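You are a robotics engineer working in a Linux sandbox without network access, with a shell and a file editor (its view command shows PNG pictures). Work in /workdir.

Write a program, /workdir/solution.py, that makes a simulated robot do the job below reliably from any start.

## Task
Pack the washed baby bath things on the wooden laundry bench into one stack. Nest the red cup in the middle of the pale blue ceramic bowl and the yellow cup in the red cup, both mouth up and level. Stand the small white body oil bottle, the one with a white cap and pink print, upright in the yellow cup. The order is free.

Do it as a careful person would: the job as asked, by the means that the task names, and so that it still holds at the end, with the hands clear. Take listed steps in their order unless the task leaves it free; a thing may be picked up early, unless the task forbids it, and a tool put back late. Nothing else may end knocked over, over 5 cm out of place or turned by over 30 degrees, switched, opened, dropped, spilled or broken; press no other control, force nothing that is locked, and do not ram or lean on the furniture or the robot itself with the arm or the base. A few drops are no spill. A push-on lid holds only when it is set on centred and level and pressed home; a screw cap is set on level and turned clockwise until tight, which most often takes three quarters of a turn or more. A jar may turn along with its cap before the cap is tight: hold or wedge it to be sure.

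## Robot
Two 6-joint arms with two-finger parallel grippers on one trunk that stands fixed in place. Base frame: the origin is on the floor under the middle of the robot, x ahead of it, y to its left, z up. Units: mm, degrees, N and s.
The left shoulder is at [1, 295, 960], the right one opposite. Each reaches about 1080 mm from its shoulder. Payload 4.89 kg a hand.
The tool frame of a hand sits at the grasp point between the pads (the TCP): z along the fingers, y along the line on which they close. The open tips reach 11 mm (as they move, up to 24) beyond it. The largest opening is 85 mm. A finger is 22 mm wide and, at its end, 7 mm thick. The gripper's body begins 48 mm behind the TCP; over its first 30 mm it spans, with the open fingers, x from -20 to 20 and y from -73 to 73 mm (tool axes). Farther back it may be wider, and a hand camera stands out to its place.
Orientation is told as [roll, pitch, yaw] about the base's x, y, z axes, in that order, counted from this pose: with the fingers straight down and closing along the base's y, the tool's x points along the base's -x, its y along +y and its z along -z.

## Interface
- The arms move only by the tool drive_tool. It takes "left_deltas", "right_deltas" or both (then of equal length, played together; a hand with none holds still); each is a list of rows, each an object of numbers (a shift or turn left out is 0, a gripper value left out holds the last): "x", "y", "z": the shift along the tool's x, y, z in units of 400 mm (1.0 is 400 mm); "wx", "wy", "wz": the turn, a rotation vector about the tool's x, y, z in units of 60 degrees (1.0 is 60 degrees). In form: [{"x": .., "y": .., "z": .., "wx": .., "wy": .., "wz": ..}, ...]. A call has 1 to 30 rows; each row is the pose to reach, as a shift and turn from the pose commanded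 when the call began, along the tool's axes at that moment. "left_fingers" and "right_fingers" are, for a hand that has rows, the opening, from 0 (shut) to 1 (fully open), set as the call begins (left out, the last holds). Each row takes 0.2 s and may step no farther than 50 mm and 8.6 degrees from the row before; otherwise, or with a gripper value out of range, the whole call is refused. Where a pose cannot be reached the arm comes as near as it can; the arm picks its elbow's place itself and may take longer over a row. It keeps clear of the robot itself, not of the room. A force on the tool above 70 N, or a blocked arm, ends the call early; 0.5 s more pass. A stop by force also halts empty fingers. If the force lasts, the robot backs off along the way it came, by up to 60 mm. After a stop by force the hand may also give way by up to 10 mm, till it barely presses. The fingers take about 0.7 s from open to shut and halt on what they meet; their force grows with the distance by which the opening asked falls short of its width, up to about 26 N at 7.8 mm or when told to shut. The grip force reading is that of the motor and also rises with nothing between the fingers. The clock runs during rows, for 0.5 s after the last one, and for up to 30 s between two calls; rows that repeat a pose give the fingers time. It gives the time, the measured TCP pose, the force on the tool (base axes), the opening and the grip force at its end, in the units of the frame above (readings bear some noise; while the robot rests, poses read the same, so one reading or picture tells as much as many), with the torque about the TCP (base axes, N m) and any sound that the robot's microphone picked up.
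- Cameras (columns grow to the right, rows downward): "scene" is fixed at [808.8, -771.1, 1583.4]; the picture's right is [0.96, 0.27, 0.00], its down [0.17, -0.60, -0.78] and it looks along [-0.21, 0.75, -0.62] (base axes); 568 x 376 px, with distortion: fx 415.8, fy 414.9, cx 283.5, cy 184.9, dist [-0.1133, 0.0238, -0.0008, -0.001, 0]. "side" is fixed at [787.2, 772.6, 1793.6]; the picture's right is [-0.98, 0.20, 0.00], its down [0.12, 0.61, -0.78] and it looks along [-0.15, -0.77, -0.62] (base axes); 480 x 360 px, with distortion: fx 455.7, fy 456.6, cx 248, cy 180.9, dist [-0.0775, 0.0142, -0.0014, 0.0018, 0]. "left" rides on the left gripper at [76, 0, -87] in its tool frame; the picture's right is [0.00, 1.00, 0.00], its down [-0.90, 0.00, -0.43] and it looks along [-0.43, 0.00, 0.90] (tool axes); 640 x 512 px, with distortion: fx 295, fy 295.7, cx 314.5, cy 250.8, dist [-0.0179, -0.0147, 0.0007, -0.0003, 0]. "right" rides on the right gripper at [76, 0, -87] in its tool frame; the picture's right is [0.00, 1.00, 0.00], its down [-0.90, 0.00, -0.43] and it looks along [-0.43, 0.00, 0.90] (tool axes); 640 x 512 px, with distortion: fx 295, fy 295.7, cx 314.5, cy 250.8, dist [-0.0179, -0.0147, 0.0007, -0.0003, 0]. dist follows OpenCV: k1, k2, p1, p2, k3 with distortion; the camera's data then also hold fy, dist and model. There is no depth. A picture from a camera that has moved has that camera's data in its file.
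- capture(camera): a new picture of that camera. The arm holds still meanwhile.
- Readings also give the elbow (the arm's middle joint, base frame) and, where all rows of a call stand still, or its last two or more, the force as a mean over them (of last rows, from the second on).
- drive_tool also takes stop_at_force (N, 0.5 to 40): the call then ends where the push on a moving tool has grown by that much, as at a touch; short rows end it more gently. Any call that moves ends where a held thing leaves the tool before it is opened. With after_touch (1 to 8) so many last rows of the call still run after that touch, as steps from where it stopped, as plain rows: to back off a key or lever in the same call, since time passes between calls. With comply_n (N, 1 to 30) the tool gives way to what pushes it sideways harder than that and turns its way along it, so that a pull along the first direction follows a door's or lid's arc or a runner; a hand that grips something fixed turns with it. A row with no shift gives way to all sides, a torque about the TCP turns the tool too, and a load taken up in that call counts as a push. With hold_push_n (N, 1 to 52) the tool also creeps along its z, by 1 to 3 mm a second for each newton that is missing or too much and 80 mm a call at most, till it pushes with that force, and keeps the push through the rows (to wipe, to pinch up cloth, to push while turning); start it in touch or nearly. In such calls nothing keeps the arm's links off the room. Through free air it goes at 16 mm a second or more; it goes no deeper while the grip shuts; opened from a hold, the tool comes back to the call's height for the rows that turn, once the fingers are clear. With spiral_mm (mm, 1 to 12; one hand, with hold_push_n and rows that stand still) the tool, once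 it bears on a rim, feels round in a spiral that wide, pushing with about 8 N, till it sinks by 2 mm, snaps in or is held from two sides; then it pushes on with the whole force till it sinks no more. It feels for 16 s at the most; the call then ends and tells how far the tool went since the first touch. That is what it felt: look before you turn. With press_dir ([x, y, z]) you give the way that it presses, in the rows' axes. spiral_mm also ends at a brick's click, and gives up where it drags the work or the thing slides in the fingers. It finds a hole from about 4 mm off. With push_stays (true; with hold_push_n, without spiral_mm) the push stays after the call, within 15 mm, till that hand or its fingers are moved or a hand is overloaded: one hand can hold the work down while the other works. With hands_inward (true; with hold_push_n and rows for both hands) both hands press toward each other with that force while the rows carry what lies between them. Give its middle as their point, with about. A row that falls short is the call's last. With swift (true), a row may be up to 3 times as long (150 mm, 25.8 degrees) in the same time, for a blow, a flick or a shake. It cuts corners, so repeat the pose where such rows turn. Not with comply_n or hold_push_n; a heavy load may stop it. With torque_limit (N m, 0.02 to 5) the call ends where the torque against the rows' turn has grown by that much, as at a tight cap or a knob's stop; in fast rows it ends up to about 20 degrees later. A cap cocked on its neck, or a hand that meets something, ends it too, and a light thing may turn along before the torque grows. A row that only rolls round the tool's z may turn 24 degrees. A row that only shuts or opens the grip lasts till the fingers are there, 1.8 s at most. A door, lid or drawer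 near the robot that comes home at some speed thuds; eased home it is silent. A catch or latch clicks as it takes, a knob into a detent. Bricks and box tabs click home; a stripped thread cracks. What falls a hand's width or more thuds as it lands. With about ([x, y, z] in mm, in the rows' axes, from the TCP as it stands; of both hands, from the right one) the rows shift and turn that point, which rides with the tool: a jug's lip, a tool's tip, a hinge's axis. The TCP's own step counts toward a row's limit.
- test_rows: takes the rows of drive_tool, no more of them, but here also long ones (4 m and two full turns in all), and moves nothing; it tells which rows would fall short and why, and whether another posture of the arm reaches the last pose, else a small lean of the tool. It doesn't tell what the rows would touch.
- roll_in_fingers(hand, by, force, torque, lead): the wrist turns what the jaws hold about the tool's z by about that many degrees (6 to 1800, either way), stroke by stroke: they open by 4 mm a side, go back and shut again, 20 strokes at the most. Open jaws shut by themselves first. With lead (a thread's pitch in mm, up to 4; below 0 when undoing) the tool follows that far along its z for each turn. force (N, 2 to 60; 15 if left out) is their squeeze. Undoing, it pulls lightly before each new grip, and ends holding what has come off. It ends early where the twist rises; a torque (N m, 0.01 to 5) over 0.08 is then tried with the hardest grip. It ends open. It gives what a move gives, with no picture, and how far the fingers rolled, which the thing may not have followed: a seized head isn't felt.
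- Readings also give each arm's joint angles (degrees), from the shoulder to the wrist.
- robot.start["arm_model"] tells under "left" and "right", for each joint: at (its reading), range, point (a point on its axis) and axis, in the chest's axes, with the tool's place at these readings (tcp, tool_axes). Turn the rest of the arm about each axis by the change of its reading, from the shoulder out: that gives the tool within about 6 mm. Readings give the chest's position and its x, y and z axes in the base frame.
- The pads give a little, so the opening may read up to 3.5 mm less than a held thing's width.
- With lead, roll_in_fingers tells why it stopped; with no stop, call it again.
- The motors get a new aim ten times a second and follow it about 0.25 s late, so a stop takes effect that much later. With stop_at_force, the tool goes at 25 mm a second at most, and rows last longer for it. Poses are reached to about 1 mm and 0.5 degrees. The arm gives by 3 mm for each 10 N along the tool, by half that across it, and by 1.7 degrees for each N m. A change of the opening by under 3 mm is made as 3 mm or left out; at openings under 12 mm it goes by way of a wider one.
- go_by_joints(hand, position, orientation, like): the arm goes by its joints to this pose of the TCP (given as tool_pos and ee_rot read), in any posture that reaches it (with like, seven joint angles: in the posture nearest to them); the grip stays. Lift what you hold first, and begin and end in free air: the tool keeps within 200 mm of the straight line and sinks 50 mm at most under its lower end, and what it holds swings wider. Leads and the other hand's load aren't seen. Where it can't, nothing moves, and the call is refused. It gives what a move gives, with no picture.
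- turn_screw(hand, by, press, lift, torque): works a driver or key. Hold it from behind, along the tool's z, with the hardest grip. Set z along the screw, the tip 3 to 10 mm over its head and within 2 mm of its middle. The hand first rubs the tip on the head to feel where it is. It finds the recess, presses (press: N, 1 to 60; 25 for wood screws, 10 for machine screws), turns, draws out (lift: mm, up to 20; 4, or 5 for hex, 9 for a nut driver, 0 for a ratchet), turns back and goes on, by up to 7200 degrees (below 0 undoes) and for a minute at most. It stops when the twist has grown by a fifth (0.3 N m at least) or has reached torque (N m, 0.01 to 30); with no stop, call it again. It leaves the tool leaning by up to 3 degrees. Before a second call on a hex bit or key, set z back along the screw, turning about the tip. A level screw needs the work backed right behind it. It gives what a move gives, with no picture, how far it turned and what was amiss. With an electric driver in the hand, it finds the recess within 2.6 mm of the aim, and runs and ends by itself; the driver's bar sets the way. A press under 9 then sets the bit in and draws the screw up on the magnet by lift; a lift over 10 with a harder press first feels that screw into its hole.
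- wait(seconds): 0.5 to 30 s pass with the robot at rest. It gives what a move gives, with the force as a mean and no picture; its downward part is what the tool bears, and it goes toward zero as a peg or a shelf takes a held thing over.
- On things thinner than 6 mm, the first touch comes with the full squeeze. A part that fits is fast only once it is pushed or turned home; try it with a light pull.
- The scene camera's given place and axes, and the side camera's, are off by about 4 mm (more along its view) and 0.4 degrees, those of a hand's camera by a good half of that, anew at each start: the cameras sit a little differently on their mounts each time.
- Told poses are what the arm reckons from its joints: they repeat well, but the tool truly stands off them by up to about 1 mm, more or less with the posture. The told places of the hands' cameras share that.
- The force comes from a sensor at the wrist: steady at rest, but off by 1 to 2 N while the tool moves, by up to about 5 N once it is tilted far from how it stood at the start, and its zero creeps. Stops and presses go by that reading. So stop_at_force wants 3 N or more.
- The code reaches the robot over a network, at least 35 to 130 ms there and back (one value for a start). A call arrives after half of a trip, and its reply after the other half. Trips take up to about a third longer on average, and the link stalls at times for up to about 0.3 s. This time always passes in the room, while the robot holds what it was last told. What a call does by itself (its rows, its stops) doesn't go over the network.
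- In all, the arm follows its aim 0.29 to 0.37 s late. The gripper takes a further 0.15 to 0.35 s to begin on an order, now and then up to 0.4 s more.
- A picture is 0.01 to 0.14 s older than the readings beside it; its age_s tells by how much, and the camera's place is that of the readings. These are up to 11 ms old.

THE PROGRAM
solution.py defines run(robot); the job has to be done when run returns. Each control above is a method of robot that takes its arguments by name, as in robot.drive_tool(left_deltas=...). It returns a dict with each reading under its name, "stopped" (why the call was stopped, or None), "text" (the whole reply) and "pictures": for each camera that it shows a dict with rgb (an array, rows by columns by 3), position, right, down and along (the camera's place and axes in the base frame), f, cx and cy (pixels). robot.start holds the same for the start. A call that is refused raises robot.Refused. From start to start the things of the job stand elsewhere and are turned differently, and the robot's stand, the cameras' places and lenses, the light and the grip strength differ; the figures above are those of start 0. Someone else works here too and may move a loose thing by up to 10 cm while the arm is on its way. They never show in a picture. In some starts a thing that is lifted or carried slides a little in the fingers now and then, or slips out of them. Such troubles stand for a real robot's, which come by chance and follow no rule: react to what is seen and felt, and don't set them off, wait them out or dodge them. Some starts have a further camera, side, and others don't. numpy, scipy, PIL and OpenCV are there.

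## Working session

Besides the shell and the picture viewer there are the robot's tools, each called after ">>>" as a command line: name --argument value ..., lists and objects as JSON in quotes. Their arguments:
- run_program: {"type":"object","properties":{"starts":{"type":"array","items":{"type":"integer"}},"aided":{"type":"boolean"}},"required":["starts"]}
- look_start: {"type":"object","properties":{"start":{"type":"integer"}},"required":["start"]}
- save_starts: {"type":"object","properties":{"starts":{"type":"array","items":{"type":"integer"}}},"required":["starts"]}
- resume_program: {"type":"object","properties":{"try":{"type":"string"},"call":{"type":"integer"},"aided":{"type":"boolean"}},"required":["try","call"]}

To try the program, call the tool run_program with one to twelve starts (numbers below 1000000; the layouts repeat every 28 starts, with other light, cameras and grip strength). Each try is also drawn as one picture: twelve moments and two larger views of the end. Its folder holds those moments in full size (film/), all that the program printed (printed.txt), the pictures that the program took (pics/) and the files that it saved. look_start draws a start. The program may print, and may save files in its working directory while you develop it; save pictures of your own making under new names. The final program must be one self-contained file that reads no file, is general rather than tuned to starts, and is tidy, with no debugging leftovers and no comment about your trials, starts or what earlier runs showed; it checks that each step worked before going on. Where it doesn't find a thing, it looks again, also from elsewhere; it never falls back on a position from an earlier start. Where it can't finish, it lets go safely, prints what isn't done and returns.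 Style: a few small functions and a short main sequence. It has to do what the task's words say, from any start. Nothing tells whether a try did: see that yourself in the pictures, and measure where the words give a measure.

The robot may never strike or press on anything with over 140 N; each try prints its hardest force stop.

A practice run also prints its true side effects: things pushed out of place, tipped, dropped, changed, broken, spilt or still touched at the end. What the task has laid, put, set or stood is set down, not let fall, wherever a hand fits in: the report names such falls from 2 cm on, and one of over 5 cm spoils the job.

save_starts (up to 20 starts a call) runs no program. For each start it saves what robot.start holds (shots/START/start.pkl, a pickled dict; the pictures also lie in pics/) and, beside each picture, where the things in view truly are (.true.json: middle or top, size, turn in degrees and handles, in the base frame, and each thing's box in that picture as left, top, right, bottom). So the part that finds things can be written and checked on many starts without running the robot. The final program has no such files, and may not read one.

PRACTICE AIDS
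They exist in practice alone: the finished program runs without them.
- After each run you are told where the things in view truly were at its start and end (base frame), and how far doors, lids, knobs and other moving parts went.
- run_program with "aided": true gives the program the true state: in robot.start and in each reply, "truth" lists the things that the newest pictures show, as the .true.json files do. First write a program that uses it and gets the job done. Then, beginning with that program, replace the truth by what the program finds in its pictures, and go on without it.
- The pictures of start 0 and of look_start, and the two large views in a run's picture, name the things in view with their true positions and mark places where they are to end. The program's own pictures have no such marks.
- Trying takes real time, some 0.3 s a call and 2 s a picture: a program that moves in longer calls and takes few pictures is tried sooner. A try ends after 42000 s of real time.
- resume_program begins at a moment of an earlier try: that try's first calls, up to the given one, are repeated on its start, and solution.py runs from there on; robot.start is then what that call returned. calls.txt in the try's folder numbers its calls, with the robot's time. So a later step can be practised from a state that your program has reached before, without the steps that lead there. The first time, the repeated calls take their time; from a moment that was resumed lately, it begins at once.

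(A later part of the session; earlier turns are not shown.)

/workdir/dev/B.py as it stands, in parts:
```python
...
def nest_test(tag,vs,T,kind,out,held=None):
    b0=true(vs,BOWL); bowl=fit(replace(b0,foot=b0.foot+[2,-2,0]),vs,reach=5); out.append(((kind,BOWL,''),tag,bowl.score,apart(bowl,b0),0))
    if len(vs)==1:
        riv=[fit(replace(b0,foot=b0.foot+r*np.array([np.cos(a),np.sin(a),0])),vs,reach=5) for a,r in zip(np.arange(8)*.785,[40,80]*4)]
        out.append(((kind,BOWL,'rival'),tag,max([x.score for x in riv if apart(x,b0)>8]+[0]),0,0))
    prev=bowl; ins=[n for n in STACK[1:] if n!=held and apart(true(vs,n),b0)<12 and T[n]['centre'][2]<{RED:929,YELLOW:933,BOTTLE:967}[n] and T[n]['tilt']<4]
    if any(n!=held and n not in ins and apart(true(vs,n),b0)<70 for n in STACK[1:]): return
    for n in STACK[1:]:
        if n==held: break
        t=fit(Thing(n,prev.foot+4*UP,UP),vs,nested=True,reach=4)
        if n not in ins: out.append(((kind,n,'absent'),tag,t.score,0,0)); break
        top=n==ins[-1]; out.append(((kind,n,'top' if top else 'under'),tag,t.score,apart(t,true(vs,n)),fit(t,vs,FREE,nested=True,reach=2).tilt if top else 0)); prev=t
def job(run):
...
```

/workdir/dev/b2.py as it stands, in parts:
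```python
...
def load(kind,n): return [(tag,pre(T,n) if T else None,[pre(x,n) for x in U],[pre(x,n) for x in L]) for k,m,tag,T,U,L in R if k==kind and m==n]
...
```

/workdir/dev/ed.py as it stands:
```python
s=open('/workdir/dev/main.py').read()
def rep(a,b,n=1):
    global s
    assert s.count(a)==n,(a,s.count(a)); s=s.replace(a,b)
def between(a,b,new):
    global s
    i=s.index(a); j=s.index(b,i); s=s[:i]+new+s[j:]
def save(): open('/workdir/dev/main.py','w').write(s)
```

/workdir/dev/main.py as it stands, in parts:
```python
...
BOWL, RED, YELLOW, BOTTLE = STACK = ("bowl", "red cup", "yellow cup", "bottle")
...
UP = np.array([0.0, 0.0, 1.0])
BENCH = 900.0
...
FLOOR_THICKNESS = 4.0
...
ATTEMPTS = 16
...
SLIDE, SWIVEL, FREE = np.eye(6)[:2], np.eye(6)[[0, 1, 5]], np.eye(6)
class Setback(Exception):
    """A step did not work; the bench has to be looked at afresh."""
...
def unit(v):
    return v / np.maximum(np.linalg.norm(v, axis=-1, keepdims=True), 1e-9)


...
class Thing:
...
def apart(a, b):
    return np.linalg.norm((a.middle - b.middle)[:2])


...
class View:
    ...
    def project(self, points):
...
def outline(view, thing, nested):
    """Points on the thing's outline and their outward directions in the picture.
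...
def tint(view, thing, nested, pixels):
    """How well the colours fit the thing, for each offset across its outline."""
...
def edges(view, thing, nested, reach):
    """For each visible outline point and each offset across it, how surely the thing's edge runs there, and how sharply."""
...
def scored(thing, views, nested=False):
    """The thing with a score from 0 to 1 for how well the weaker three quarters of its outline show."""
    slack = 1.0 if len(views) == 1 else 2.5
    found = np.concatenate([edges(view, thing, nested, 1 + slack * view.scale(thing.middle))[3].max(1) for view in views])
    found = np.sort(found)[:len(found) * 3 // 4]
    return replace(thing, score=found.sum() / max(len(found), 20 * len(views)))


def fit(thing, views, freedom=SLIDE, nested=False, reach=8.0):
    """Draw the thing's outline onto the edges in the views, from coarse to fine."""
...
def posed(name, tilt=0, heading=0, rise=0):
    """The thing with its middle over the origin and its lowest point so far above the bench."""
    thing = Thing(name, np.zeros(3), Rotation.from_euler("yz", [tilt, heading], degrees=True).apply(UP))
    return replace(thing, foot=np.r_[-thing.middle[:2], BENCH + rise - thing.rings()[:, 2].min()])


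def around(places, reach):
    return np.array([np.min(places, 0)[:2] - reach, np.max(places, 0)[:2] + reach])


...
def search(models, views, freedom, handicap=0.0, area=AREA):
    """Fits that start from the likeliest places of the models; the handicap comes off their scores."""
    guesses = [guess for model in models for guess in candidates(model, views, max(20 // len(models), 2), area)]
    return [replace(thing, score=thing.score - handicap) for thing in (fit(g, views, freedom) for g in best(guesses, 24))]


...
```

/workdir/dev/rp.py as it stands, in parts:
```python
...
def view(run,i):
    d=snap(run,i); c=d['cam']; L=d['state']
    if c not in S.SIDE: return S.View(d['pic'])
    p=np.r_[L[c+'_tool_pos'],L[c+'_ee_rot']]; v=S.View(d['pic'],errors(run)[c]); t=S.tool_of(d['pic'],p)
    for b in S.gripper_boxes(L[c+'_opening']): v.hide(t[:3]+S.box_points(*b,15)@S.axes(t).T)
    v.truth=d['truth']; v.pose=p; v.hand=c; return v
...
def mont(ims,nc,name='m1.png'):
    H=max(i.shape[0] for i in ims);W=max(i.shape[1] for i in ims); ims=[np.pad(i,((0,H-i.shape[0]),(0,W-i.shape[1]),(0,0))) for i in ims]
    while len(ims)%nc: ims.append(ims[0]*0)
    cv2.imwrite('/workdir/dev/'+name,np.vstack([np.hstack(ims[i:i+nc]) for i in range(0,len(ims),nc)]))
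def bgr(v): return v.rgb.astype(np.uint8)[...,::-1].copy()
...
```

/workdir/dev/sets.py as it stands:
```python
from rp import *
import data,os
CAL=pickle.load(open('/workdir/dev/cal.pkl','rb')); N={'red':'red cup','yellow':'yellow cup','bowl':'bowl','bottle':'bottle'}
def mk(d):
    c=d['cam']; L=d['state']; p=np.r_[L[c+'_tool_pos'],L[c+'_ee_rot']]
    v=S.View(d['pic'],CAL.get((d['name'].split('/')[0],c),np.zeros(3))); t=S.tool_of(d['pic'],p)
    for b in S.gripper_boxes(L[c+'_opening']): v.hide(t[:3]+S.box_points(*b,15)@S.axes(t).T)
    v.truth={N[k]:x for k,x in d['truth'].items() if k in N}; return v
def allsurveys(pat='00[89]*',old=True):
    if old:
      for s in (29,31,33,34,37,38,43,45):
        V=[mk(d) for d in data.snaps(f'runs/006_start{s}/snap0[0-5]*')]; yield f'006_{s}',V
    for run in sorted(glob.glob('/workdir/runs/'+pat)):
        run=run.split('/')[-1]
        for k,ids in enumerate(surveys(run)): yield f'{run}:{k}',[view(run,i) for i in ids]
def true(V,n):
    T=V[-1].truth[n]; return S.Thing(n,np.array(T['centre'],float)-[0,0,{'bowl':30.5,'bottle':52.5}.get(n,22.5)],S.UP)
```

>>> run_program --starts '[210,211,212,213,214,215,216,217,218,219]' --aided true

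```text
start 210: the program ran to its end; ended at 392 s after 170 calls; force stops 0; side effects: none; picture: runs/020_start210/film.png
truly, at the start (base frame, mm): stacking cup middle [863.0, 110.0, 923.0], turned 0.0 degrees; rinse bowl middle [730.0, 83.0, 930.0], turned -20.0 degrees; stacking cup middle [660.0, -353.0, 923.0], turned -13.0 degrees; travel bottle middle [921.0, -51.0, 952.0], turned -37.0 degrees; yellow cup top [660.0, -353.0, 904.0], turned -13.0 degrees
truly, at the end (base frame, mm): stacking cup middle [730.0, 88.0, 927.0], turned -6.0 degrees; rinse bowl middle [730.0, 85.0, 930.0], turned -22.0 degrees; stacking cup middle [730.0, 88.0, 931.0], turned 30.0 degrees; travel bottle middle [730.0, 88.0, 964.0], turned -26.0 degrees; yellow cup top [730.0, 88.0, 912.0], turned 30.0 degrees; leather shoe middle [744.0, 322.0, 949.0], turned 2.0 degrees
truly, parts that move: polishing brush turns from 0 (shut) to 360 (open) degrees: -0 at the start, -0 to -0 on the way, -0 at the end; battery tester button slides from 0 (shut) to 3 (open) mm: -0 at the start, -0 to -0 on the way, -0 at the end; shoe polisher switch slides from 0 (shut) to 12 (open) mm: 0 at the start, 0 to 0 on the way, 0 at the end; tester slot spring slides from 0 (shut) to 4 (open) mm: -0 at the start, -0 to -0 on the way, -0 at the end; detector test button slides from 0 (shut) to 3 (open) mm: -0 at the start, -0 to -0 on the way, -0 at the end; detector battery lid turns from 0 (shut) to 105 (open) degrees: -0 at the start, -0 to -0 on the way, -0 at the end; battery charger switch slides from 0 (shut) to 12 (open) mm: 0 at the start, 0 to 0 on the way, 0 at the end; charger left slot spring slides from 0 (shut) to 4 (open) mm: -0 at the start, -0 to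 -0 on the way, -0 at the end
Looking again: the red cup slipped out of the fingers.
Looking again: the yellow cup would not go into its place.
Looking again: the yellow cup is not where it was.
The stack is complete.

start 211: the program ran to its end; ended at 569 s after 229 calls; force stops 0; side effects: none; picture: runs/020_start211/film.png
truly, at the start (base frame, mm): stacking cup middle [863.0, 110.0, 923.0], turned 0.0 degrees; rinse bowl middle [703.0, 58.0, 930.0], turned 100.0 degrees; stacking cup middle [703.0, -135.0, 923.0], turned 91.0 degrees; travel bottle middle [1008.0, -147.0, 952.0], turned -41.0 degrees; yellow cup top [703.0, -135.0, 904.0], turned 91.0 degrees; tester slot spring middle [826.0, -180.0, 926.0], slid to -0.0 (shut 0.0, open 4.0); alkaline battery middle [810.0, -255.0, 911.0], turned -90.0 degrees; battery tester button middle [836.0, -132.0, 921.0], slid to -0.0 (shut 0.0, open 3.0); rechargeable battery middle [810.0, -310.0, 911.0], turned -90.0 degrees; battery tray middle [810.0, -310.0, 906.0], turned -90.0 degrees; battery tester middle [852.0, -150.0, 915.0], turned -90.0 degrees; rechargeable battery middle [810.0, -365.0, 911.0], turned -90.0 degrees
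truly, at the end (base frame, mm): stacking cup middle [703.0, 56.0, 927.0], turned -175.0 degrees; rinse bowl middle [703.0, 57.0, 930.0], turned 100.0 degrees; stacking cup middle [704.0, 56.0, 931.0], turned 139.0 degrees; travel bottle middle [702.0, 55.0, 964.0], turned -31.0 degrees; yellow cup top [704.0, 56.0, 912.0], turned 139.0 degrees; leather shoe middle [744.0, 322.0, 949.0], turned 2.0 degrees
truly, parts that move: tester slot spring slides from 0 (shut) to 4 (open) mm: -0 at the start, -0 to -0 on the way, -0 at the end; battery tester button slides from 0 (shut) to 3 (open) mm: -0 at the start, -0 to -0 on the way, -0 at the end; polishing brush turns from 0 (shut) to 360 (open) degrees: -0 at the start, -0 to -0 on the way, -0 at the end; battery charger switch slides from 0 (shut) to 12 (open) mm: 0 at the start, 0 to 0 on the way, 0 at the end; shoe polisher switch slides from 0 (shut) to 12 (open) mm: 0 at the start, 0 to 0 on the way, 0 at the end; charger left slot spring slides from 0 (shut) to 4 (open) mm: -0 at the start, -0 to -0 on the way, -0 at the end; detector test button slides from 0 (shut) to 3 (open) mm: -0 at the start, -0 to -0 on the way, -0 at the end; detector battery lid turns from 0 (shut) to 105 (open) degrees: -0 at the start, -0 to -0 on the way, -0 at the end
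Looking again: the red cup slipped out of the fingers.
Looking again: the red cup is not seated in the bowl.
Looking again: there is too little room to take the red cup.
Looking again: the red cup is not seated in the bowl.
The stack is complete.

start 212: the program ran to its end; ended at 299 s after 123 calls; force stops 0; side effects: none; picture: runs/020_start212/film.png
truly, at the start (base frame, mm): stacking cup middle [885.0, -1.0, 923.0], turned 96.0 degrees; rinse bowl middle [714.0, -43.0, 930.0], turned 143.0 degrees; stacking cup middle [683.0, -276.0, 923.0], turned -161.0 degrees; travel bottle middle [868.0, 75.0, 952.0], turned -19.0 degrees; yellow cup top [683.0, -276.0, 904.0], turned -161.0 degrees
truly, at the end (base frame, mm): stacking cup middle [713.0, -46.0, 927.0], turned 60.0 degrees; rinse bowl middle [714.0, -44.0, 930.0], turned 143.0 degrees; stacking cup middle [713.0, -46.0, 931.0], turned -159.0 degrees; travel bottle middle [713.0, -44.0, 964.0], turned 11.0 degrees; yellow cup top [713.0, -46.0, 912.0], turned -159.0 degrees
truly, parts that move: polishing brush turns from 0 (shut) to 360 (open) degrees: -0 at the start, -0 to -0 on the way, -0 at the end; shoe polisher switch slides from 0 (shut) to 12 (open) mm: 0 at the start, 0 to 0 on the way, 0 at the end; battery charger switch slides from 0 (shut) to 12 (open) mm: 0 at the start, 0 to 0 on the way, 0 at the end; tester slot spring slides from 0 (shut) to 4 (open) mm: -0 at the start, -0 to -0 on the way, -0 at the end; battery tester button slides from 0 (shut) to 3 (open) mm: -0 at the start, -0 to -0 on the way, -0 at the end; detector test button slides from 0 (shut) to 3 (open) mm: -0 at the start, -0 to -0 on the way, -0 at the end; detector battery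 lid turns from 0 (shut) to 105 (open) degrees: -0 at the start, -0 to -0 on the way, -0 at the end; charger left slot spring slides from 0 (shut) to 4 (open) mm: -0 at the start, -0 to -0 on the way, -0 at the end
Looking again: the yellow cup slipped out of the fingers.
Looking again: the yellow cup is not where it was.
The stack is complete.

start 213: the program ran to its end; ended at 229 s after 105 calls; force stops 0; side effects: none; picture: runs/020_start213/film.png
truly, at the start (base frame, mm): stacking cup middle [863.0, 160.0, 923.0], turned 0.0 degrees; rinse bowl middle [694.0, 102.0, 930.0], turned -39.0 degrees; stacking cup middle [682.0, -59.0, 923.0], turned -101.0 degrees; travel bottle middle [1000.0, 109.0, 952.0], turned 57.0 degrees; yellow cup top [682.0, -59.0, 904.0], turned -101.0 degrees; alkaline battery middle [810.0, -205.0, 911.0], turned -90.0 degrees; leather shoe middle [744.0, 372.0, 949.0], turned 2.0 degrees; tester slot spring middle [826.0, -130.0, 926.0], slid to -0.0 (shut 0.0, open 4.0); rechargeable battery middle [810.0, -260.0, 911.0], turned -90.0 degrees; battery tray middle [810.0, -260.0, 906.0], turned -90.0 degrees; rechargeable battery middle [810.0, -315.0, 911.0], turned -90.0 degrees; battery tester button middle [836.0, -82.0, 921.0], slid to -0.0 (shut 0.0, open 3.0); battery tester middle [852.0, -100.0, 915.0], turned -90.0 degrees
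truly, at the end (base frame, mm): stacking cup middle [693.0, 104.0, 927.0], turned -87.0 degrees; rinse bowl middle [694.0, 103.0, 930.0], turned -38.0 degrees; stacking cup middle [692.0, 103.0, 931.0], turned -86.0 degrees; travel bottle middle [692.0, 105.0, 964.0], turned 62.0 degrees; yellow cup top [692.0, 103.0, 912.0], turned -86.0 degrees; leather shoe middle [744.0, 372.0, 949.0], turned 2.0 degrees
truly, parts that move: tester slot spring slides from 0 (shut) to 4 (open) mm: -0 at the start, -0 to -0 on the way, -0 at the end; battery tester button slides from 0 (shut) to 3 (open) mm: -0 at the start, -0 to -0 on the way, -0 at the end; battery charger switch slides from 0 (shut) to 12 (open) mm: 0 at the start, 0 to 0 on the way, 0 at the end; polishing brush turns from 0 (shut) to 360 (open) degrees: -0 at the start, -0 to -0 on the way, -0 at the end; charger left slot spring slides from 0 (shut) to 4 (open) mm: -0 at the start, -0 to -0 on the way, -0 at the end; charger right slot spring slides from 0 (shut) to 4 (open) mm: -0 at the start, -0 to -0 on the way, -0 at the end; detector test button slides from 0 (shut) to 3 (open) mm: -0 at the start, -0 to -0 on the way, -0 at the end; detector battery lid turns from 0 (shut) to 105 (open) degrees: -0 at the start, -0 to -0 on the way, -0 at the end
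Looking again: the red cup is not where it was.
Looking again: the yellow cup slipped out of the fingers.
The stack is complete.

start 214: the program ran to its end; ended at 670 s after 301 calls; force stops 0; side effects: none; picture: runs/020_start214/film.png
truly, at the start (base frame, mm): stacking cup middle [913.0, 160.0, 923.0], turned 0.0 degrees; rinse bowl middle [736.0, 109.0, 930.0], turned 25.0 degrees; stacking cup middle [715.0, -230.0, 923.0], turned 164.0 degrees; travel bottle middle [878.0, 13.0, 952.0], turned 37.0 degrees; yellow cup top [715.0, -230.0, 904.0], turned 164.0 degrees; leather shoe middle [794.0, 372.0, 949.0], turned 2.0 degrees; travel bottle cap middle [878.0, 13.0, 999.0], turned 37.0 degrees
truly, at the end (base frame, mm): stacking cup middle [733.0, 108.0, 927.0], turned -73.0 degrees; rinse bowl middle [736.0, 109.0, 930.0], turned 25.0 degrees; stacking cup middle [733.0, 108.0, 931.0], turned -164.0 degrees; travel bottle middle [716.0, 110.0, 963.0], turned 16.0 degrees; yellow cup top [733.0, 108.0, 912.0], turned -164.0 degrees
truly, parts that move: battery tester button slides from 0 (shut) to 3 (open) mm: -0 at the start, -0 to -0 on the way, -0 at the end; tester slot spring slides from 0 (shut) to 4 (open) mm: -0 at the start, -0 to -0 on the way, -0 at the end; polishing brush turns from 0 (shut) to 360 (open) degrees: -0 at the start, -0 to -0 on the way, -0 at the end; battery charger switch slides from 0 (shut) to 12 (open) mm: 0 at the start, 0 to 0 on the way, 0 at the end; detector test button slides from 0 (shut) to 3 (open) mm: -0 at the start, -0 to -0 on the way, -0 at the end; detector battery lid turns from 0 (shut) to 105 (open) degrees: -0 at the start, -0 to -0 on the way, -0 at the end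; charger left slot spring slides from 0 (shut) to 4 (open) mm: -0 at the start, -0 to -0 on the way, -0 at the end; charger right slot spring slides from 0 (shut) to 4 (open) mm: -0 at the start, -0 to -0 on the way, -0 at the end
Looking again: the bottle slipped out of the fingers.
Looking again: the bottle is not where it was.
Looking again: the bottle is not to be seen.
Looking again: the bottle is not to be seen.
Looking again: the bottle is not where it was.
Looking again: the bottle is not where it was.
Looking again: the bottle is not to be seen.
Looking again: the bottle is not to be seen.
Looking again: the bottle is not where it was.
Looking again: the bottle is not to be seen.
Looking again: the bottle is not to be seen.
Looking again: the bottle is not to be seen.
Looking again: the bottle is not where it was.
Looking again: the bottle is not where it was.
Not done: at the last look the stack still lacked the bottle.

start 215: the program ran to its end; ended at 216 s after 95 calls; force stops 0; side effects: body oil was dropped, not set down; picture: runs/020_start215/film.png
truly, at the start (base frame, mm): stacking cup middle [863.0, 110.0, 923.0], turned 0.0 degrees; rinse bowl middle [737.0, -11.0, 930.0], turned -71.0 degrees; stacking cup middle [678.0, -313.0, 923.0], turned 59.0 degrees; travel bottle middle [952.0, 38.0, 952.0], turned 31.0 degrees; yellow cup top [678.0, -313.0, 904.0], turned 59.0 degrees; alkaline battery middle [810.0, -255.0, 911.0], turned -90.0 degrees; rechargeable battery middle [810.0, -310.0, 911.0], turned -90.0 degrees
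truly, at the end (base frame, mm): stacking cup middle [738.0, -10.0, 927.0], turned -24.0 degrees; rinse bowl middle [737.0, -11.0, 930.0], turned -71.0 degrees; stacking cup middle [739.0, -10.0, 931.0], turned 75.0 degrees; travel bottle middle [746.0, -9.0, 964.0], turned 6.0 degrees; yellow cup top [739.0, -10.0, 912.0], turned 75.0 degrees; leather shoe middle [744.0, 322.0, 949.0], turned 2.0 degrees
truly, parts that move: polishing brush turns from 0 (shut) to 360 (open) degrees: -0 at the start, -0 to -0 on the way, -0 at the end; battery tester button slides from 0 (shut) to 3 (open) mm: -0 at the start, -0 to -0 on the way, -0 at the end; battery charger switch slides from 0 (shut) to 12 (open) mm: 0 at the start, 0 to 0 on the way, 0 at the end; charger left slot spring slides from 0 (shut) to 4 (open) mm: -0 at the start, -0 to -0 on the way, -0 at the end; shoe polisher switch slides from 0 (shut) to 12 (open) mm: 0 at the start, 0 to 0 on the way, 0 at the end; tester slot spring slides from 0 (shut) to 4 (open) mm: -0 at the start, -0 to -0 on the way, -0 at the end; detector test button slides from 0 (shut) to 3 (open) mm: -0 at the start, -0 to -0 on the way, -0 at the end; detector battery lid turns from 0 (shut) to 105 (open) degrees: -0 at the start, -0 to -0 on the way, -0 at the end
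Looking again: the red cup is not where it was.
Looking again: the bottle slipped out of the fingers.
The stack is complete.

start 216: the program ran to its end; ended at 201 s after 89 calls; force stops 0; side effects: none; picture: runs/020_start216/film.png
truly, at the start (base frame, mm): stacking cup middle [913.0, 110.0, 923.0], turned 0.0 degrees; rinse bowl middle [764.0, 2.0, 930.0], turned 50.0 degrees; stacking cup middle [707.0, -251.0, 923.0], turned -1.0 degrees; travel bottle middle [916.0, -34.0, 952.0], turned -74.0 degrees; yellow cup top [707.0, -251.0, 904.0], turned -1.0 degrees
truly, at the end (base frame, mm): stacking cup middle [763.0, 2.0, 927.0], turned -88.0 degrees; rinse bowl middle [764.0, 4.0, 930.0], turned 50.0 degrees; stacking cup middle [763.0, 2.0, 931.0], turned 20.0 degrees; travel bottle middle [761.0, 1.0, 964.0], turned -77.0 degrees; yellow cup top [763.0, 2.0, 912.0], turned 20.0 degrees
truly, parts that move: battery tester button slides from 0 (shut) to 3 (open) mm: -0 at the start, -0 to -0 on the way, -0 at the end; polishing brush turns from 0 (shut) to 360 (open) degrees: -0 at the start, -0 to -0 on the way, -0 at the end; tester slot spring slides from 0 (shut) to 4 (open) mm: -0 at the start, -0 to -0 on the way, -0 at the end; detector test button slides from 0 (shut) to 3 (open) mm: -0 at the start, -0 to -0 on the way, -0 at the end; detector battery lid turns from 0 (shut) to 105 (open) degrees: -0 at the start, -0 to -0 on the way, -0 at the end; battery charger switch slides from 0 (shut) to 12 (open) mm: 0 at the start, 0 to 0 on the way, 0 at the end; shoe polisher switch slides from 0 (shut) to 12 (open) mm: 0 at the start, 0 to 0 on the way, 0 at the end; charger left slot spring slides from 0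 (shut) to 4 (open) mm: -0 at the start, -0 to -0 on the way, -0 at the end
Looking again: the yellow cup slipped out of the fingers.
The stack is complete.

start 217: the program ran to its end; ended at 213 s after 92 calls; force stops 0; side effects: body oil was dropped, not set down; picture: runs/020_start217/film.png
truly, at the start (base frame, mm): stacking cup middle [883.0, 6.0, 923.0], turned 56.0 degrees; rinse bowl middle [703.0, -85.0, 930.0], turned 169.0 degrees; stacking cup middle [701.0, -253.0, 923.0], turned -12.0 degrees; travel bottle middle [794.0, 102.0, 952.0], turned 171.0 degrees; yellow cup top [701.0, -253.0, 904.0], turned -12.0 degrees; travel bottle cap middle [794.0, 102.0, 999.0], turned 171.0 degrees; leather shoe middle [744.0, 322.0, 949.0], turned 2.0 degrees; leather shoe middle [851.0, 312.0, 949.0], turned 2.0 degrees; rechargeable battery middle [810.0, -310.0, 911.0], turned -90.0 degrees; alkaline battery middle [810.0, -255.0, 911.0], turned -90.0 degrees; battery tray middle [810.0, -310.0, 906.0], turned -90.0 degrees; rechargeable battery middle [810.0, -365.0, 911.0], turned -90.0 degrees
truly, at the end (base frame, mm): stacking cup middle [702.0, -86.0, 927.0], turned 22.0 degrees; rinse bowl middle [703.0, -86.0, 930.0], turned 169.0 degrees; stacking cup middle [702.0, -86.0, 931.0], turned 8.0 degrees; travel bottle middle [702.0, -79.0, 964.0], turned 162.0 degrees; yellow cup top [702.0, -86.0, 912.0], turned 8.0 degrees; leather shoe middle [744.0, 322.0, 949.0], turned 2.0 degrees
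truly, parts that move: polishing brush turns from 0 (shut) to 360 (open) degrees: -0 at the start, -0 to -0 on the way, -0 at the end; battery tester button slides from 0 (shut) to 3 (open) mm: -0 at the start, -0 to -0 on the way, -0 at the end; tester slot spring slides from 0 (shut) to 4 (open) mm: -0 at the start, -0 to -0 on the way, -0 at the end; battery charger switch slides from 0 (shut) to 12 (open) mm: 0 at the start, 0 to 0 on the way, 0 at the end; shoe polisher switch slides from 0 (shut) to 12 (open) mm: 0 at the start, 0 to 0 on the way, 0 at the end; charger left slot spring slides from 0 (shut) to 4 (open) mm: -0 at the start, -0 to -0 on the way, -0 at the end; detector test button slides from 0 (shut) to 3 (open) mm: -0 at the start, -0 to -0 on the way, -0 at the end; detector battery lid turns from 0 (shut) to 105 (open) degrees: -0 at the start, -0 to -0 on the way, -0 at the end
Looking again: the red cup is not where it was.
Looking again: the bottle slipped out of the fingers.
The stack is complete.

start 218: the program ran to its end; ended at 244 s after 104 calls; force stops 0; side effects: none; picture: runs/020_start218/film.png
truly, at the start (base frame, mm): stacking cup middle [871.0, 39.0, 923.0], turned 96.0 degrees; rinse bowl middle [708.0, 32.0, 930.0], turned -40.0 degrees; stacking cup middle [663.0, -275.0, 923.0], turned -58.0 degrees; travel bottle middle [674.0, -120.0, 952.0], turned -25.0 degrees; yellow cup top [663.0, -275.0, 904.0], turned -58.0 degrees; travel bottle cap middle [674.0, -120.0, 999.0], turned -25.0 degrees
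truly, at the end (base frame, mm): stacking cup middle [707.0, 30.0, 927.0], turned 100.0 degrees; rinse bowl middle [707.0, 31.0, 930.0], turned -40.0 degrees; stacking cup middle [708.0, 30.0, 931.0], turned -29.0 degrees; travel bottle middle [706.0, 29.0, 964.0], turned 125.0 degrees; yellow cup top [708.0, 30.0, 912.0], turned -29.0 degrees; leather shoe middle [744.0, 322.0, 949.0], turned 2.0 degrees
truly, parts that move: polishing brush turns from 0 (shut) to 360 (open) degrees: -0 at the start, -0 to -0 on the way, -0 at the end; battery tester button slides from 0 (shut) to 3 (open) mm: -0 at the start, -0 to -0 on the way, -0 at the end; tester slot spring slides from 0 (shut) to 4 (open) mm: -0 at the start, -0 to -0 on the way, -0 at the end; battery charger switch slides from 0 (shut) to 12 (open) mm: 0 at the start, 0 to 0 on the way, 0 at the end; shoe polisher switch slides from 0 (shut) to 12 (open) mm: 0 at the start, 0 to 0 on the way, 0 at the end; detector test button slides from 0 (shut) to 3 (open) mm: -0 at the start, -0 to -0 on the way, -0 at the end; detector battery lid turns from 0 (shut) to 105 (open) degrees: -0 at the start, -0 to -0 on the way, -0 at the end; charger left slot spring slides from 0 (shut) to 4 (open) mm: -0 at the start, -0 to -0 on the way, -0 at the end
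Looking again: the bottle slipped out of the fingers.
The stack is complete.

start 219: the program ran to its end; ended at 389 s after 162 calls; force stops 0; side effects: none; picture: runs/020_start219/film.png
truly, at the start (base frame, mm): stacking cup middle [886.0, -78.0, 923.0], turned 104.0 degrees; rinse bowl middle [690.0, -141.0, 930.0], turned -139.0 degrees; stacking cup middle [709.0, -361.0, 923.0], turned 17.0 degrees; travel bottle middle [886.0, -298.0, 952.0], turned 66.0 degrees; yellow cup top [709.0, -361.0, 904.0], turned 17.0 degrees
truly, at the end (base frame, mm): stacking cup middle [691.0, -140.0, 927.0], turned -173.0 degrees; rinse bowl middle [691.0, -141.0, 930.0], turned -140.0 degrees; stacking cup middle [691.0, -140.0, 931.0], turned 51.0 degrees; travel bottle middle [691.0, -140.0, 964.0], turned 82.0 degrees; yellow cup top [691.0, -140.0, 912.0], turned 51.0 degrees
truly, parts that move: polishing brush turns from 0 (shut) to 360 (open) degrees: -0 at the start, -0 to -0 on the way, -0 at the end; shoe polisher switch slides from 0 (shut) to 12 (open) mm: 0 at the start, 0 to 0 on the way, 0 at the end; battery charger switch slides from 0 (shut) to 12 (open) mm: 0 at the start, 0 to 0 on the way, 0 at the end; tester slot spring slides from 0 (shut) to 4 (open) mm: -0 at the start, -0 to -0 on the way, -0 at the end; battery tester button slides from 0 (shut) to 3 (open) mm: -0 at the start, -0 to -0 on the way, -0 at the end; detector test button slides from 0 (shut) to 3 (open) mm: -0 at the start, -0 to -0 on the way, -0 at the end; detector battery lid turns from 0 (shut) to 105 (open) degrees: -0 at the start, -0 to -0 on the way, -0 at the end; charger left slot spring slides from 0 (shut) to 4 (open) mm: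 -0 at the start, -0 to -0 on the way, -0 at the end
Looking again: the red cup is not where it was.
Looking again: the red cup slipped out of the fingers.
Looking again: there is too little room to take the red cup.
The stack is complete.
```

```bash
cd /workdir; diff dev/main.py dev/main_v9.py && echo same; awk '/DROP/{f=1} f' runs/020_start214/log.txt | grep -E '^(survey|plan_transfer|!!|lower|sight|watch_|  +\*)|snap' | grep -vE 'snap(2|3|4|5|6|7|8|9).*XX' | sed -E "s/'bowl@[^']*', 'red cup@[^']*', 'yellow cup@[^']*'//" | cut -c1-200 | head -44; grep -l slipped runs/0{0,10,11,12,15,16,17,18,19}*/printed.txt 2>/dev/null
```

```text
same
!! DROP bottle 20
          * red cup [733.0, 108.0, 927.0, 0]
          * yellow cup [733.0, 108.0, 931.0, 0]
          * bottle [716.0, 110.0, 963.0, 35]
   63 snap18 left
   65 snap19 left
   67 snap20 left
   70 snap21 right
   72 snap22 right
   74 snap23 right
survey (['bowl', 'red cup', 'yellow cup'], [, 'bottle@[611.0, 348.0, 955.0] tilt 0 sc 0.46 err [-105.4, 238.2, -10.5]'])
plan_transfer ('bottle', 'left', 0.6, [609.0, 348.0, 976.0, 0.0, -15.0, 10.0], None, 'grip', 68, -15.0, 'room', 58.6)
   78 snap24 left
!! sight the bottle is not where it was
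!! pick the bottle is not where it was
   82 snap25 left
   84 snap26 left
   86 snap27 left
   89 snap28 right
   91 snap29 right
   93 snap30 right
survey (['bowl', 'red cup', 'yellow cup'], [])
   96 snap31 left
   98 snap32 left
   100 snap33 left
   103 snap34 right
   105 snap35 right
   107 snap36 right
survey (['bowl', 'red cup', 'yellow cup'], [])
   110 snap37 left
   112 snap38 left
   114 snap39 left
   117 snap40 right
   119 snap41 right
   121 snap42 right
survey (['bowl', 'red cup', 'yellow cup'], [, 'bottle@[621.0, 390.0, 955.0] tilt 0 sc 0.42 err [-94.7, 280.2, -10.5]'])
plan_transfer ('bottle', 'left', 0.0, [621.0, 390.0, 976.0, 0.0, 0.0, 10.0], None, 'grip', 68, 0.0, 'room', 61.1)
   125 snap43 left
!! sight the bottle is not where it was
!! pick the bottle is not where it was
   129 snap44 left
   131 snap45 left
   133 snap46 left
   136 snap47 right
runs/010_start119/printed.txt
runs/012_start119/printed.txt
runs/016_start173/printed.txt
```

```bash
cd /workdir; for r in 010_start119 012_start119 016_start173; do echo == $r; grep -B7 -A4 -m1 'slipped' runs/$r/log.txt | cut -c1-200; done; cd dev; python - <<'E'
from rp import *
ims=[]
for i in (18,20,21,23):
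    v=view('020_start214',i); c=v.project(np.array([733,108,950.])).astype(int); im=np.pad(bgr(v),((200,200),(200,200),(0,0)))
    ims.append(cv2.resize(im[c[1]+120:c[1]+280,c[0]+120:c[0]+280],None,fx=3,fy=3,interpolation=cv2.INTER_CUBIC))
mont(ims,4)
E
```

```text
== 010_start119
sight bottle@[924.0, 23.0, 955.0] tilt 0 sc 0.66 err [-1.2, 0.1, 0.5]
   77 t186 right [920.6, 20.7, 974.5] [0.0, -35.1, 29.9] Fz 0.7 open 62.3 0.2  
   78 snap25 right
sight bottle@[924.0, 23.0, 955.0] tilt 0 sc 0.61 err [-0.8, 0.5, 0.5]
   79 t188 right [920.6, 20.7, 974.7] [-0.1, -35.1, 29.9] Fz 0.7 open 28.4 23.2  
   80 t190 right [919.9, 20.4, 1054.4] [0.0, -35.1, 30.4] Fz 0.4 open 20.0 0.1 stopped in row 4 (right hand): the held thing left the tool; the commanded pose is now the measured one 
          * bottle [882.0, -4.0, 915.0, 91]
!! pick the bottle slipped out of the fingers
   81 t195 right [631.8, -272.1, 1183.5] [0.2, -14.8, 12.7] Fz 0.2 open 22.9 0.1  
          * bottle [884.0, -9.0, 914.0, 91]
   82 t198 right [429.2, -479.3, 1201.6] [-0.2, 0.0, -0.1] Fz 0.5 open 22.9 0.0  
   83 t200 right [429.3, -479.3, 1201.6] [-0.2, 0.1, -0.1] Fz 0.4 open 84.7 0.2  
== 012_start119
sight bottle@[923.0, 23.0, 955.0] tilt 0 sc 0.82 err [-1.7, -0.2, 0.5]
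   52 t123 left [920.9, 23.7, 975.3] [-0.2, -25.1, -9.8] Fz 1.3 open 29.9 30.9  
   53 t124 left [919.9, 22.8, 1055.4] [-0.2, -25.1, -9.8] Fz -0.2 open 29.9 30.7  
          * bottle [924.0, 22.0, 1032.0, 0]
pick 
   54 t126 left [782.8, 25.4, 1060.9] [-0.1, -25.1, -12.7] Fz 0.7 open 22.0 0.1 stopped in row 7 (left hand): the held thing left the tool; the commanded pose is now the measured one 
          * bottle [849.0, 22.0, 953.0, 1]
!! place the bottle slipped out of the fingers
   55 t132 left [430.0, 480.1, 1199.9] [-0.1, -0.1, 0.1] Fz 0.1 open 22.0 0.1  
   56 t135 left [430.2, 480.1, 1199.8] [-0.1, -0.1, 0.1] Fz 0.1 open 85.3 0.0  
   57 t139 left [644.1, 78.9, 1238.6] [0.2, -14.6, -0.1] Fz 0.5 open 85.3 0.0  
   58 snap18 left
== 016_start173
sight bottle@[986.0, 63.0, 955.0] tilt 0 sc 0.74 err [-2.1, 0.0, 0.5]
   54 t136 left [981.3, 64.7, 974.3] [0.1, -35.1, -19.7] Fz 1.1 open 30.1 30.5  
   55 t138 left [981.9, 64.8, 1054.3] [0.1, -35.0, -20.2] Fz -0.4 open 30.1 30.8  
          * bottle [988.0, 62.0, 1032.0, 5]
pick 
   56 t139 left [902.3, 62.1, 1057.4] [-0.4, -35.0, -18.2] Fz -0.2 open 22.3 0.1 stopped in row 5 (left hand): the held thing left the tool; the commanded pose is now the measured one 
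          * bottle [978.0, 58.0, 953.0, 4]
!! place the bottle slipped out of the fingers
   57 t145 left [429.1, 479.2, 1199.6] [0.1, -0.2, 0.0] Fz -0.6 open 22.3 0.1  
          * bottle [975.0, 58.0, 952.0, 0]
   58 t148 left [429.2, 479.2, 1199.6] [0.1, -0.1, 0.0] Fz -0.5 open 85.1 0.0  
   59 t152 left [646.3, 80.3, 1240.9] [-0.2, -14.9, 0.3] Fz -0.1 open 85.1 0.0  
```

View /workdir/dev/m1.png

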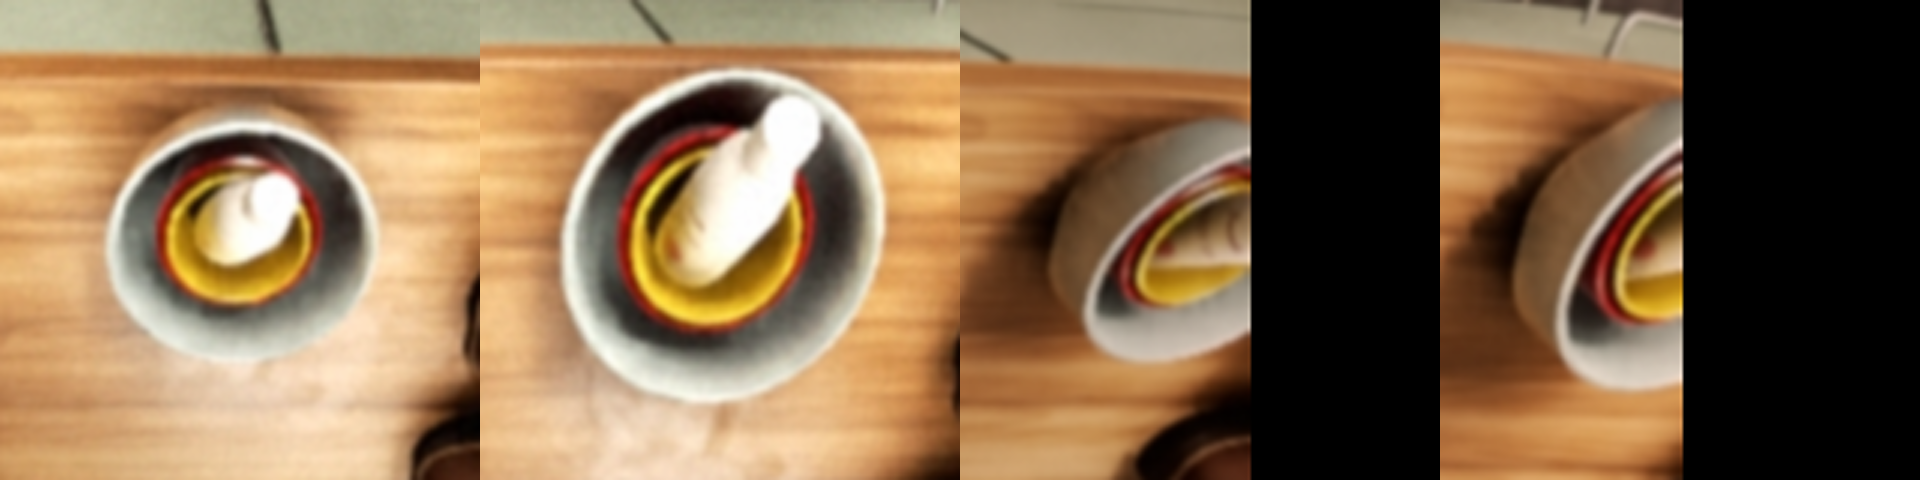

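```bash
cd /workdir/dev; python - <<'E'
from ed import rep,between,save
rep('''    axis: np.ndarray
    score: float = 0.0
''','''    axis: np.ndarray
    nested: bool = False  # sits in the stack, which hides its lower part
    score: float = 0.0
''')
rep('def outline(view, thing, nested):','def outline(view, thing):')
rep('(nested and thing.name != BOTTLE)','(thing.nested and thing.name != BOTTLE)')
rep('(44 if nested else -1)','(44 if thing.nested else -1)')
rep('def tint(view, thing, nested, pixels):','def tint(view, thing, pixels):')
rep('if thing.name == YELLOW and nested:','if thing.name == YELLOW and thing.nested:')
rep('def edges(view, thing, nested, reach):','def edges(view, thing, reach):')
rep('= outline(view, thing, nested)','= outline(view, thing)')
rep('tint(view, thing, nested, pixels)','tint(view, thing, pixels)')
rep('def scored(thing, views, nested=False):','def scored(thing, views):')
rep('edges(view, thing, nested, 1 +','edges(view, thing, 1 +')
rep('freedom=SLIDE, nested=False, reach=8.0','freedom=SLIDE, reach=8.0')
rep('edges(view, thing, nested, 2.5','edges(view, thing, 2.5')
rep('return scored(thing, views, nested)','return scored(thing, views)')
rep('fit(Thing(name, stack[-1].foot + FLOOR_THICKNESS * UP, UP), views, nested=True, reach=4)','fit(Thing(name, stack[-1].foot + FLOOR_THICKNESS * UP, UP, nested=True), views, reach=4)')
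rep('views, FREE, nested=True, reach=2)','views, FREE, reach=2)')
rep('''def find(name, views, trail):
    """The thing standing or lying on the bench, or askew along the trail of its last carry; None if not seen."""
''','''def leaning_in(cup, views):
    """Fits of the bottle leaning on the rim of the cup."""
    fits = []
    for heading in range(0, 360, 30):
        model = posed(BOTTLE, 32, heading, cup.foot[2] + FLOOR_THICKNESS - BENCH)
        foot = np.r_[cup.foot[:2] - 11 * unit(model.axis[:2]), model.foot[2]]
        fits.append(fit(replace(model, foot=foot, nested=True), views, FREE, reach=5))
    return [replace(thing, score=thing.score - 0.1) for thing in fits if apart(thing, cup) < cup.radius]


def find(name, views, trail, top):
    """The thing standing or lying on the bench, or askew along the trail of its last carry; None if not seen."""
''')
rep('''        found += search([posed(name, 180)], views, SLIDE, doubt, around(trail, 110))
''','''        found += search([posed(name, 180)], views, SLIDE, doubt, around(trail, 110))
        found += leaning_in(top, views) if name == BOTTLE else []
''')
rep('find(name, views, trails.get(name))','find(name, views, trails.get(name), stack[-1])')
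rep('''    """The robot's controls in terms of poses, and the plan of the thing that is held."""''','''    """The robot's controls in terms of poses, the plan of the thing that is held, and the name of one that fell."""''')
rep('self.robot, self.readings, self.held = robot, robot.start, None','self.robot, self.readings, self.held, self.fallen = robot, robot.start, None, None')
rep('''            name, self.held = self.held.load.name, None
            raise Setback(f"the {name} slipped out of the fingers")''','''            self.fallen, self.held = self.held.load.name, None
            raise Setback(f"the {self.fallen} slipped out of the fingers")''')
rep('''    plan, arms.held = arms.held, None
''','''    plan, arms.held, arms.fallen = arms.held, None, None
''')
rep('''            missing = STACK[len(world.stacked):]
''','''            # What fell into its place is set down anew, unless it is the yellow cup, whose rim is out of reach there.
            if world.stacked[-1] == arms.fallen != YELLOW and attempt < ATTEMPTS // 2:
                world.stacked.pop()
            missing = STACK[len(world.stacked):]
''')
save()
E
grep -n "nested" main.py; sed -i 's/Thing(n,prev.foot+4\*UP,UP),vs,nested=True,reach=4/Thing(n,prev.foot+4*UP,UP,True),vs,reach=4/; s/FREE,nested=True,reach=2/FREE,reach=2/' B.py; grep -n nested B.py; python t16.py 020_214:1 020_214:2 020_214:3 020_214:4 020_218:1 016_173:1
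```

```text
99:    nested: bool = False  # sits in the stack, which hides its lower part
295:    Of the bowl and of a nested cup only the rim is taken, of the nested bottle what stands above it."""
297:    if thing.name == BOWL or (thing.nested and thing.name != BOTTLE):
309:        keep = (spots - thing.foot) @ thing.axis > (44 if thing.nested else -1)
321:    # Glare bleaches a cup's rim; the colour of its body makes up for that, as does the red round a nested one.
326:    if thing.name == YELLOW and thing.nested:
426:        fits.append(fit(replace(model, foot=foot, nested=True), views, FREE, reach=5))
456:        thing = fit(Thing(name, stack[-1].foot + FLOOR_THICKNESS * UP, UP, nested=True), views, reach=4)
842:    """Bring the places of the bowl and of what is nested in it up to date."""
020_214:1 ['bowl', 'red cup', 'yellow cup'] [('bowl', [-3.0, -2.0, 0.0], 0, 0, 0.87), ('red cup', [-3.0, -3.0, -0.0], 0, 0, 0.41), ('yellow cup', [-2.0, -3.0, -0.0], 0, 0, 0.88), ('bottle', [-1.0, -4.0, 3.0], 37, 35, 0.51)] 9.3 255
   bottle left 16.9 [702. 109. 983.  -7. -36.   0.] None grip 68 0.0 6.4 0.3
020_214:2 ['bowl', 'red cup', 'yellow cup'] [('bowl', [-2.0, -1.0, 0.0], 0, 0, 0.86), ('red cup', [-3.0, -3.0, -0.0], 0, 0, 0.38), ('yellow cup', [-2.0, -2.0, -0.0], 0, 0, 0.83), ('bottle', [-2.0, -1.0, 5.0], 36, 35, 0.67)] 9.4 324
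   bottle left 12.8 [700. 111. 984.  -0. -51.  -9.] None grip 68 -15.0 8.1 0.3
020_214:3 ['bowl'] [('bowl', [-2.0, -2.0, 0.0], 0, 0, 0.85), ('bottle', [-3.0, -3.0, 6.0], 36, 35, 0.7), ('yellow cup', [-3.0, -1.0, 21.0], 44, 0, 0.48)] 16.7 324
   'red cup'
020_214:4 ['bowl', 'red cup', 'yellow cup'] [('bowl', [-2.0, -2.0, 0.0], 0, 0, 0.86), ('red cup', [-2.0, -3.0, -0.0], 0, 0, 0.49), ('yellow cup', [-2.0, -3.0, -0.0], 0, 0, 0.86), ('bottle', [-2.0, -3.0, 5.0], 37, 35, 0.68)] 9.8 324
   bottle left 15.5 [700. 110. 983.  -0. -52. -11.] None grip 68 -15.0 7.1 0.3
020_218:1 ['bowl', 'red cup', 'yellow cup'] [('bowl', [-0.0, -2.0, 0.0], 0, 0, 0.95), ('red cup', [-1.0, -2.0, -0.0], 0, 0, 0.39), ('yellow cup', [-0.0, -1.0, -0.0], 0, 0, 0.9), ('bottle', [-1.0, -3.0, 2.0], 90, 93, 0.68)] 10.3 334
   bottle right 29.4 [ 670. -117.  920.    0.   55. -113.] None grip 68 -35.0 4.7 0.4
016_173:1 ['bowl', 'red cup', 'yellow cup'] [('bowl', [-3.0, -0.0, 0.0], 0, 0, 0.95), ('red cup', [-3.0, -1.0, -0.0], 0, 0, 0.46), ('yellow cup', [-2.0, -0.0, -0.0], 0, 0, 0.89), ('bottle', [-2.0, 0.0, 3.0], 0, 0, 0.71)] 10.9 334
   bottle left 6.2 [969.  60. 974.  -0. -35. -20.] None grip 68 -35.0 30.7 0.4
```

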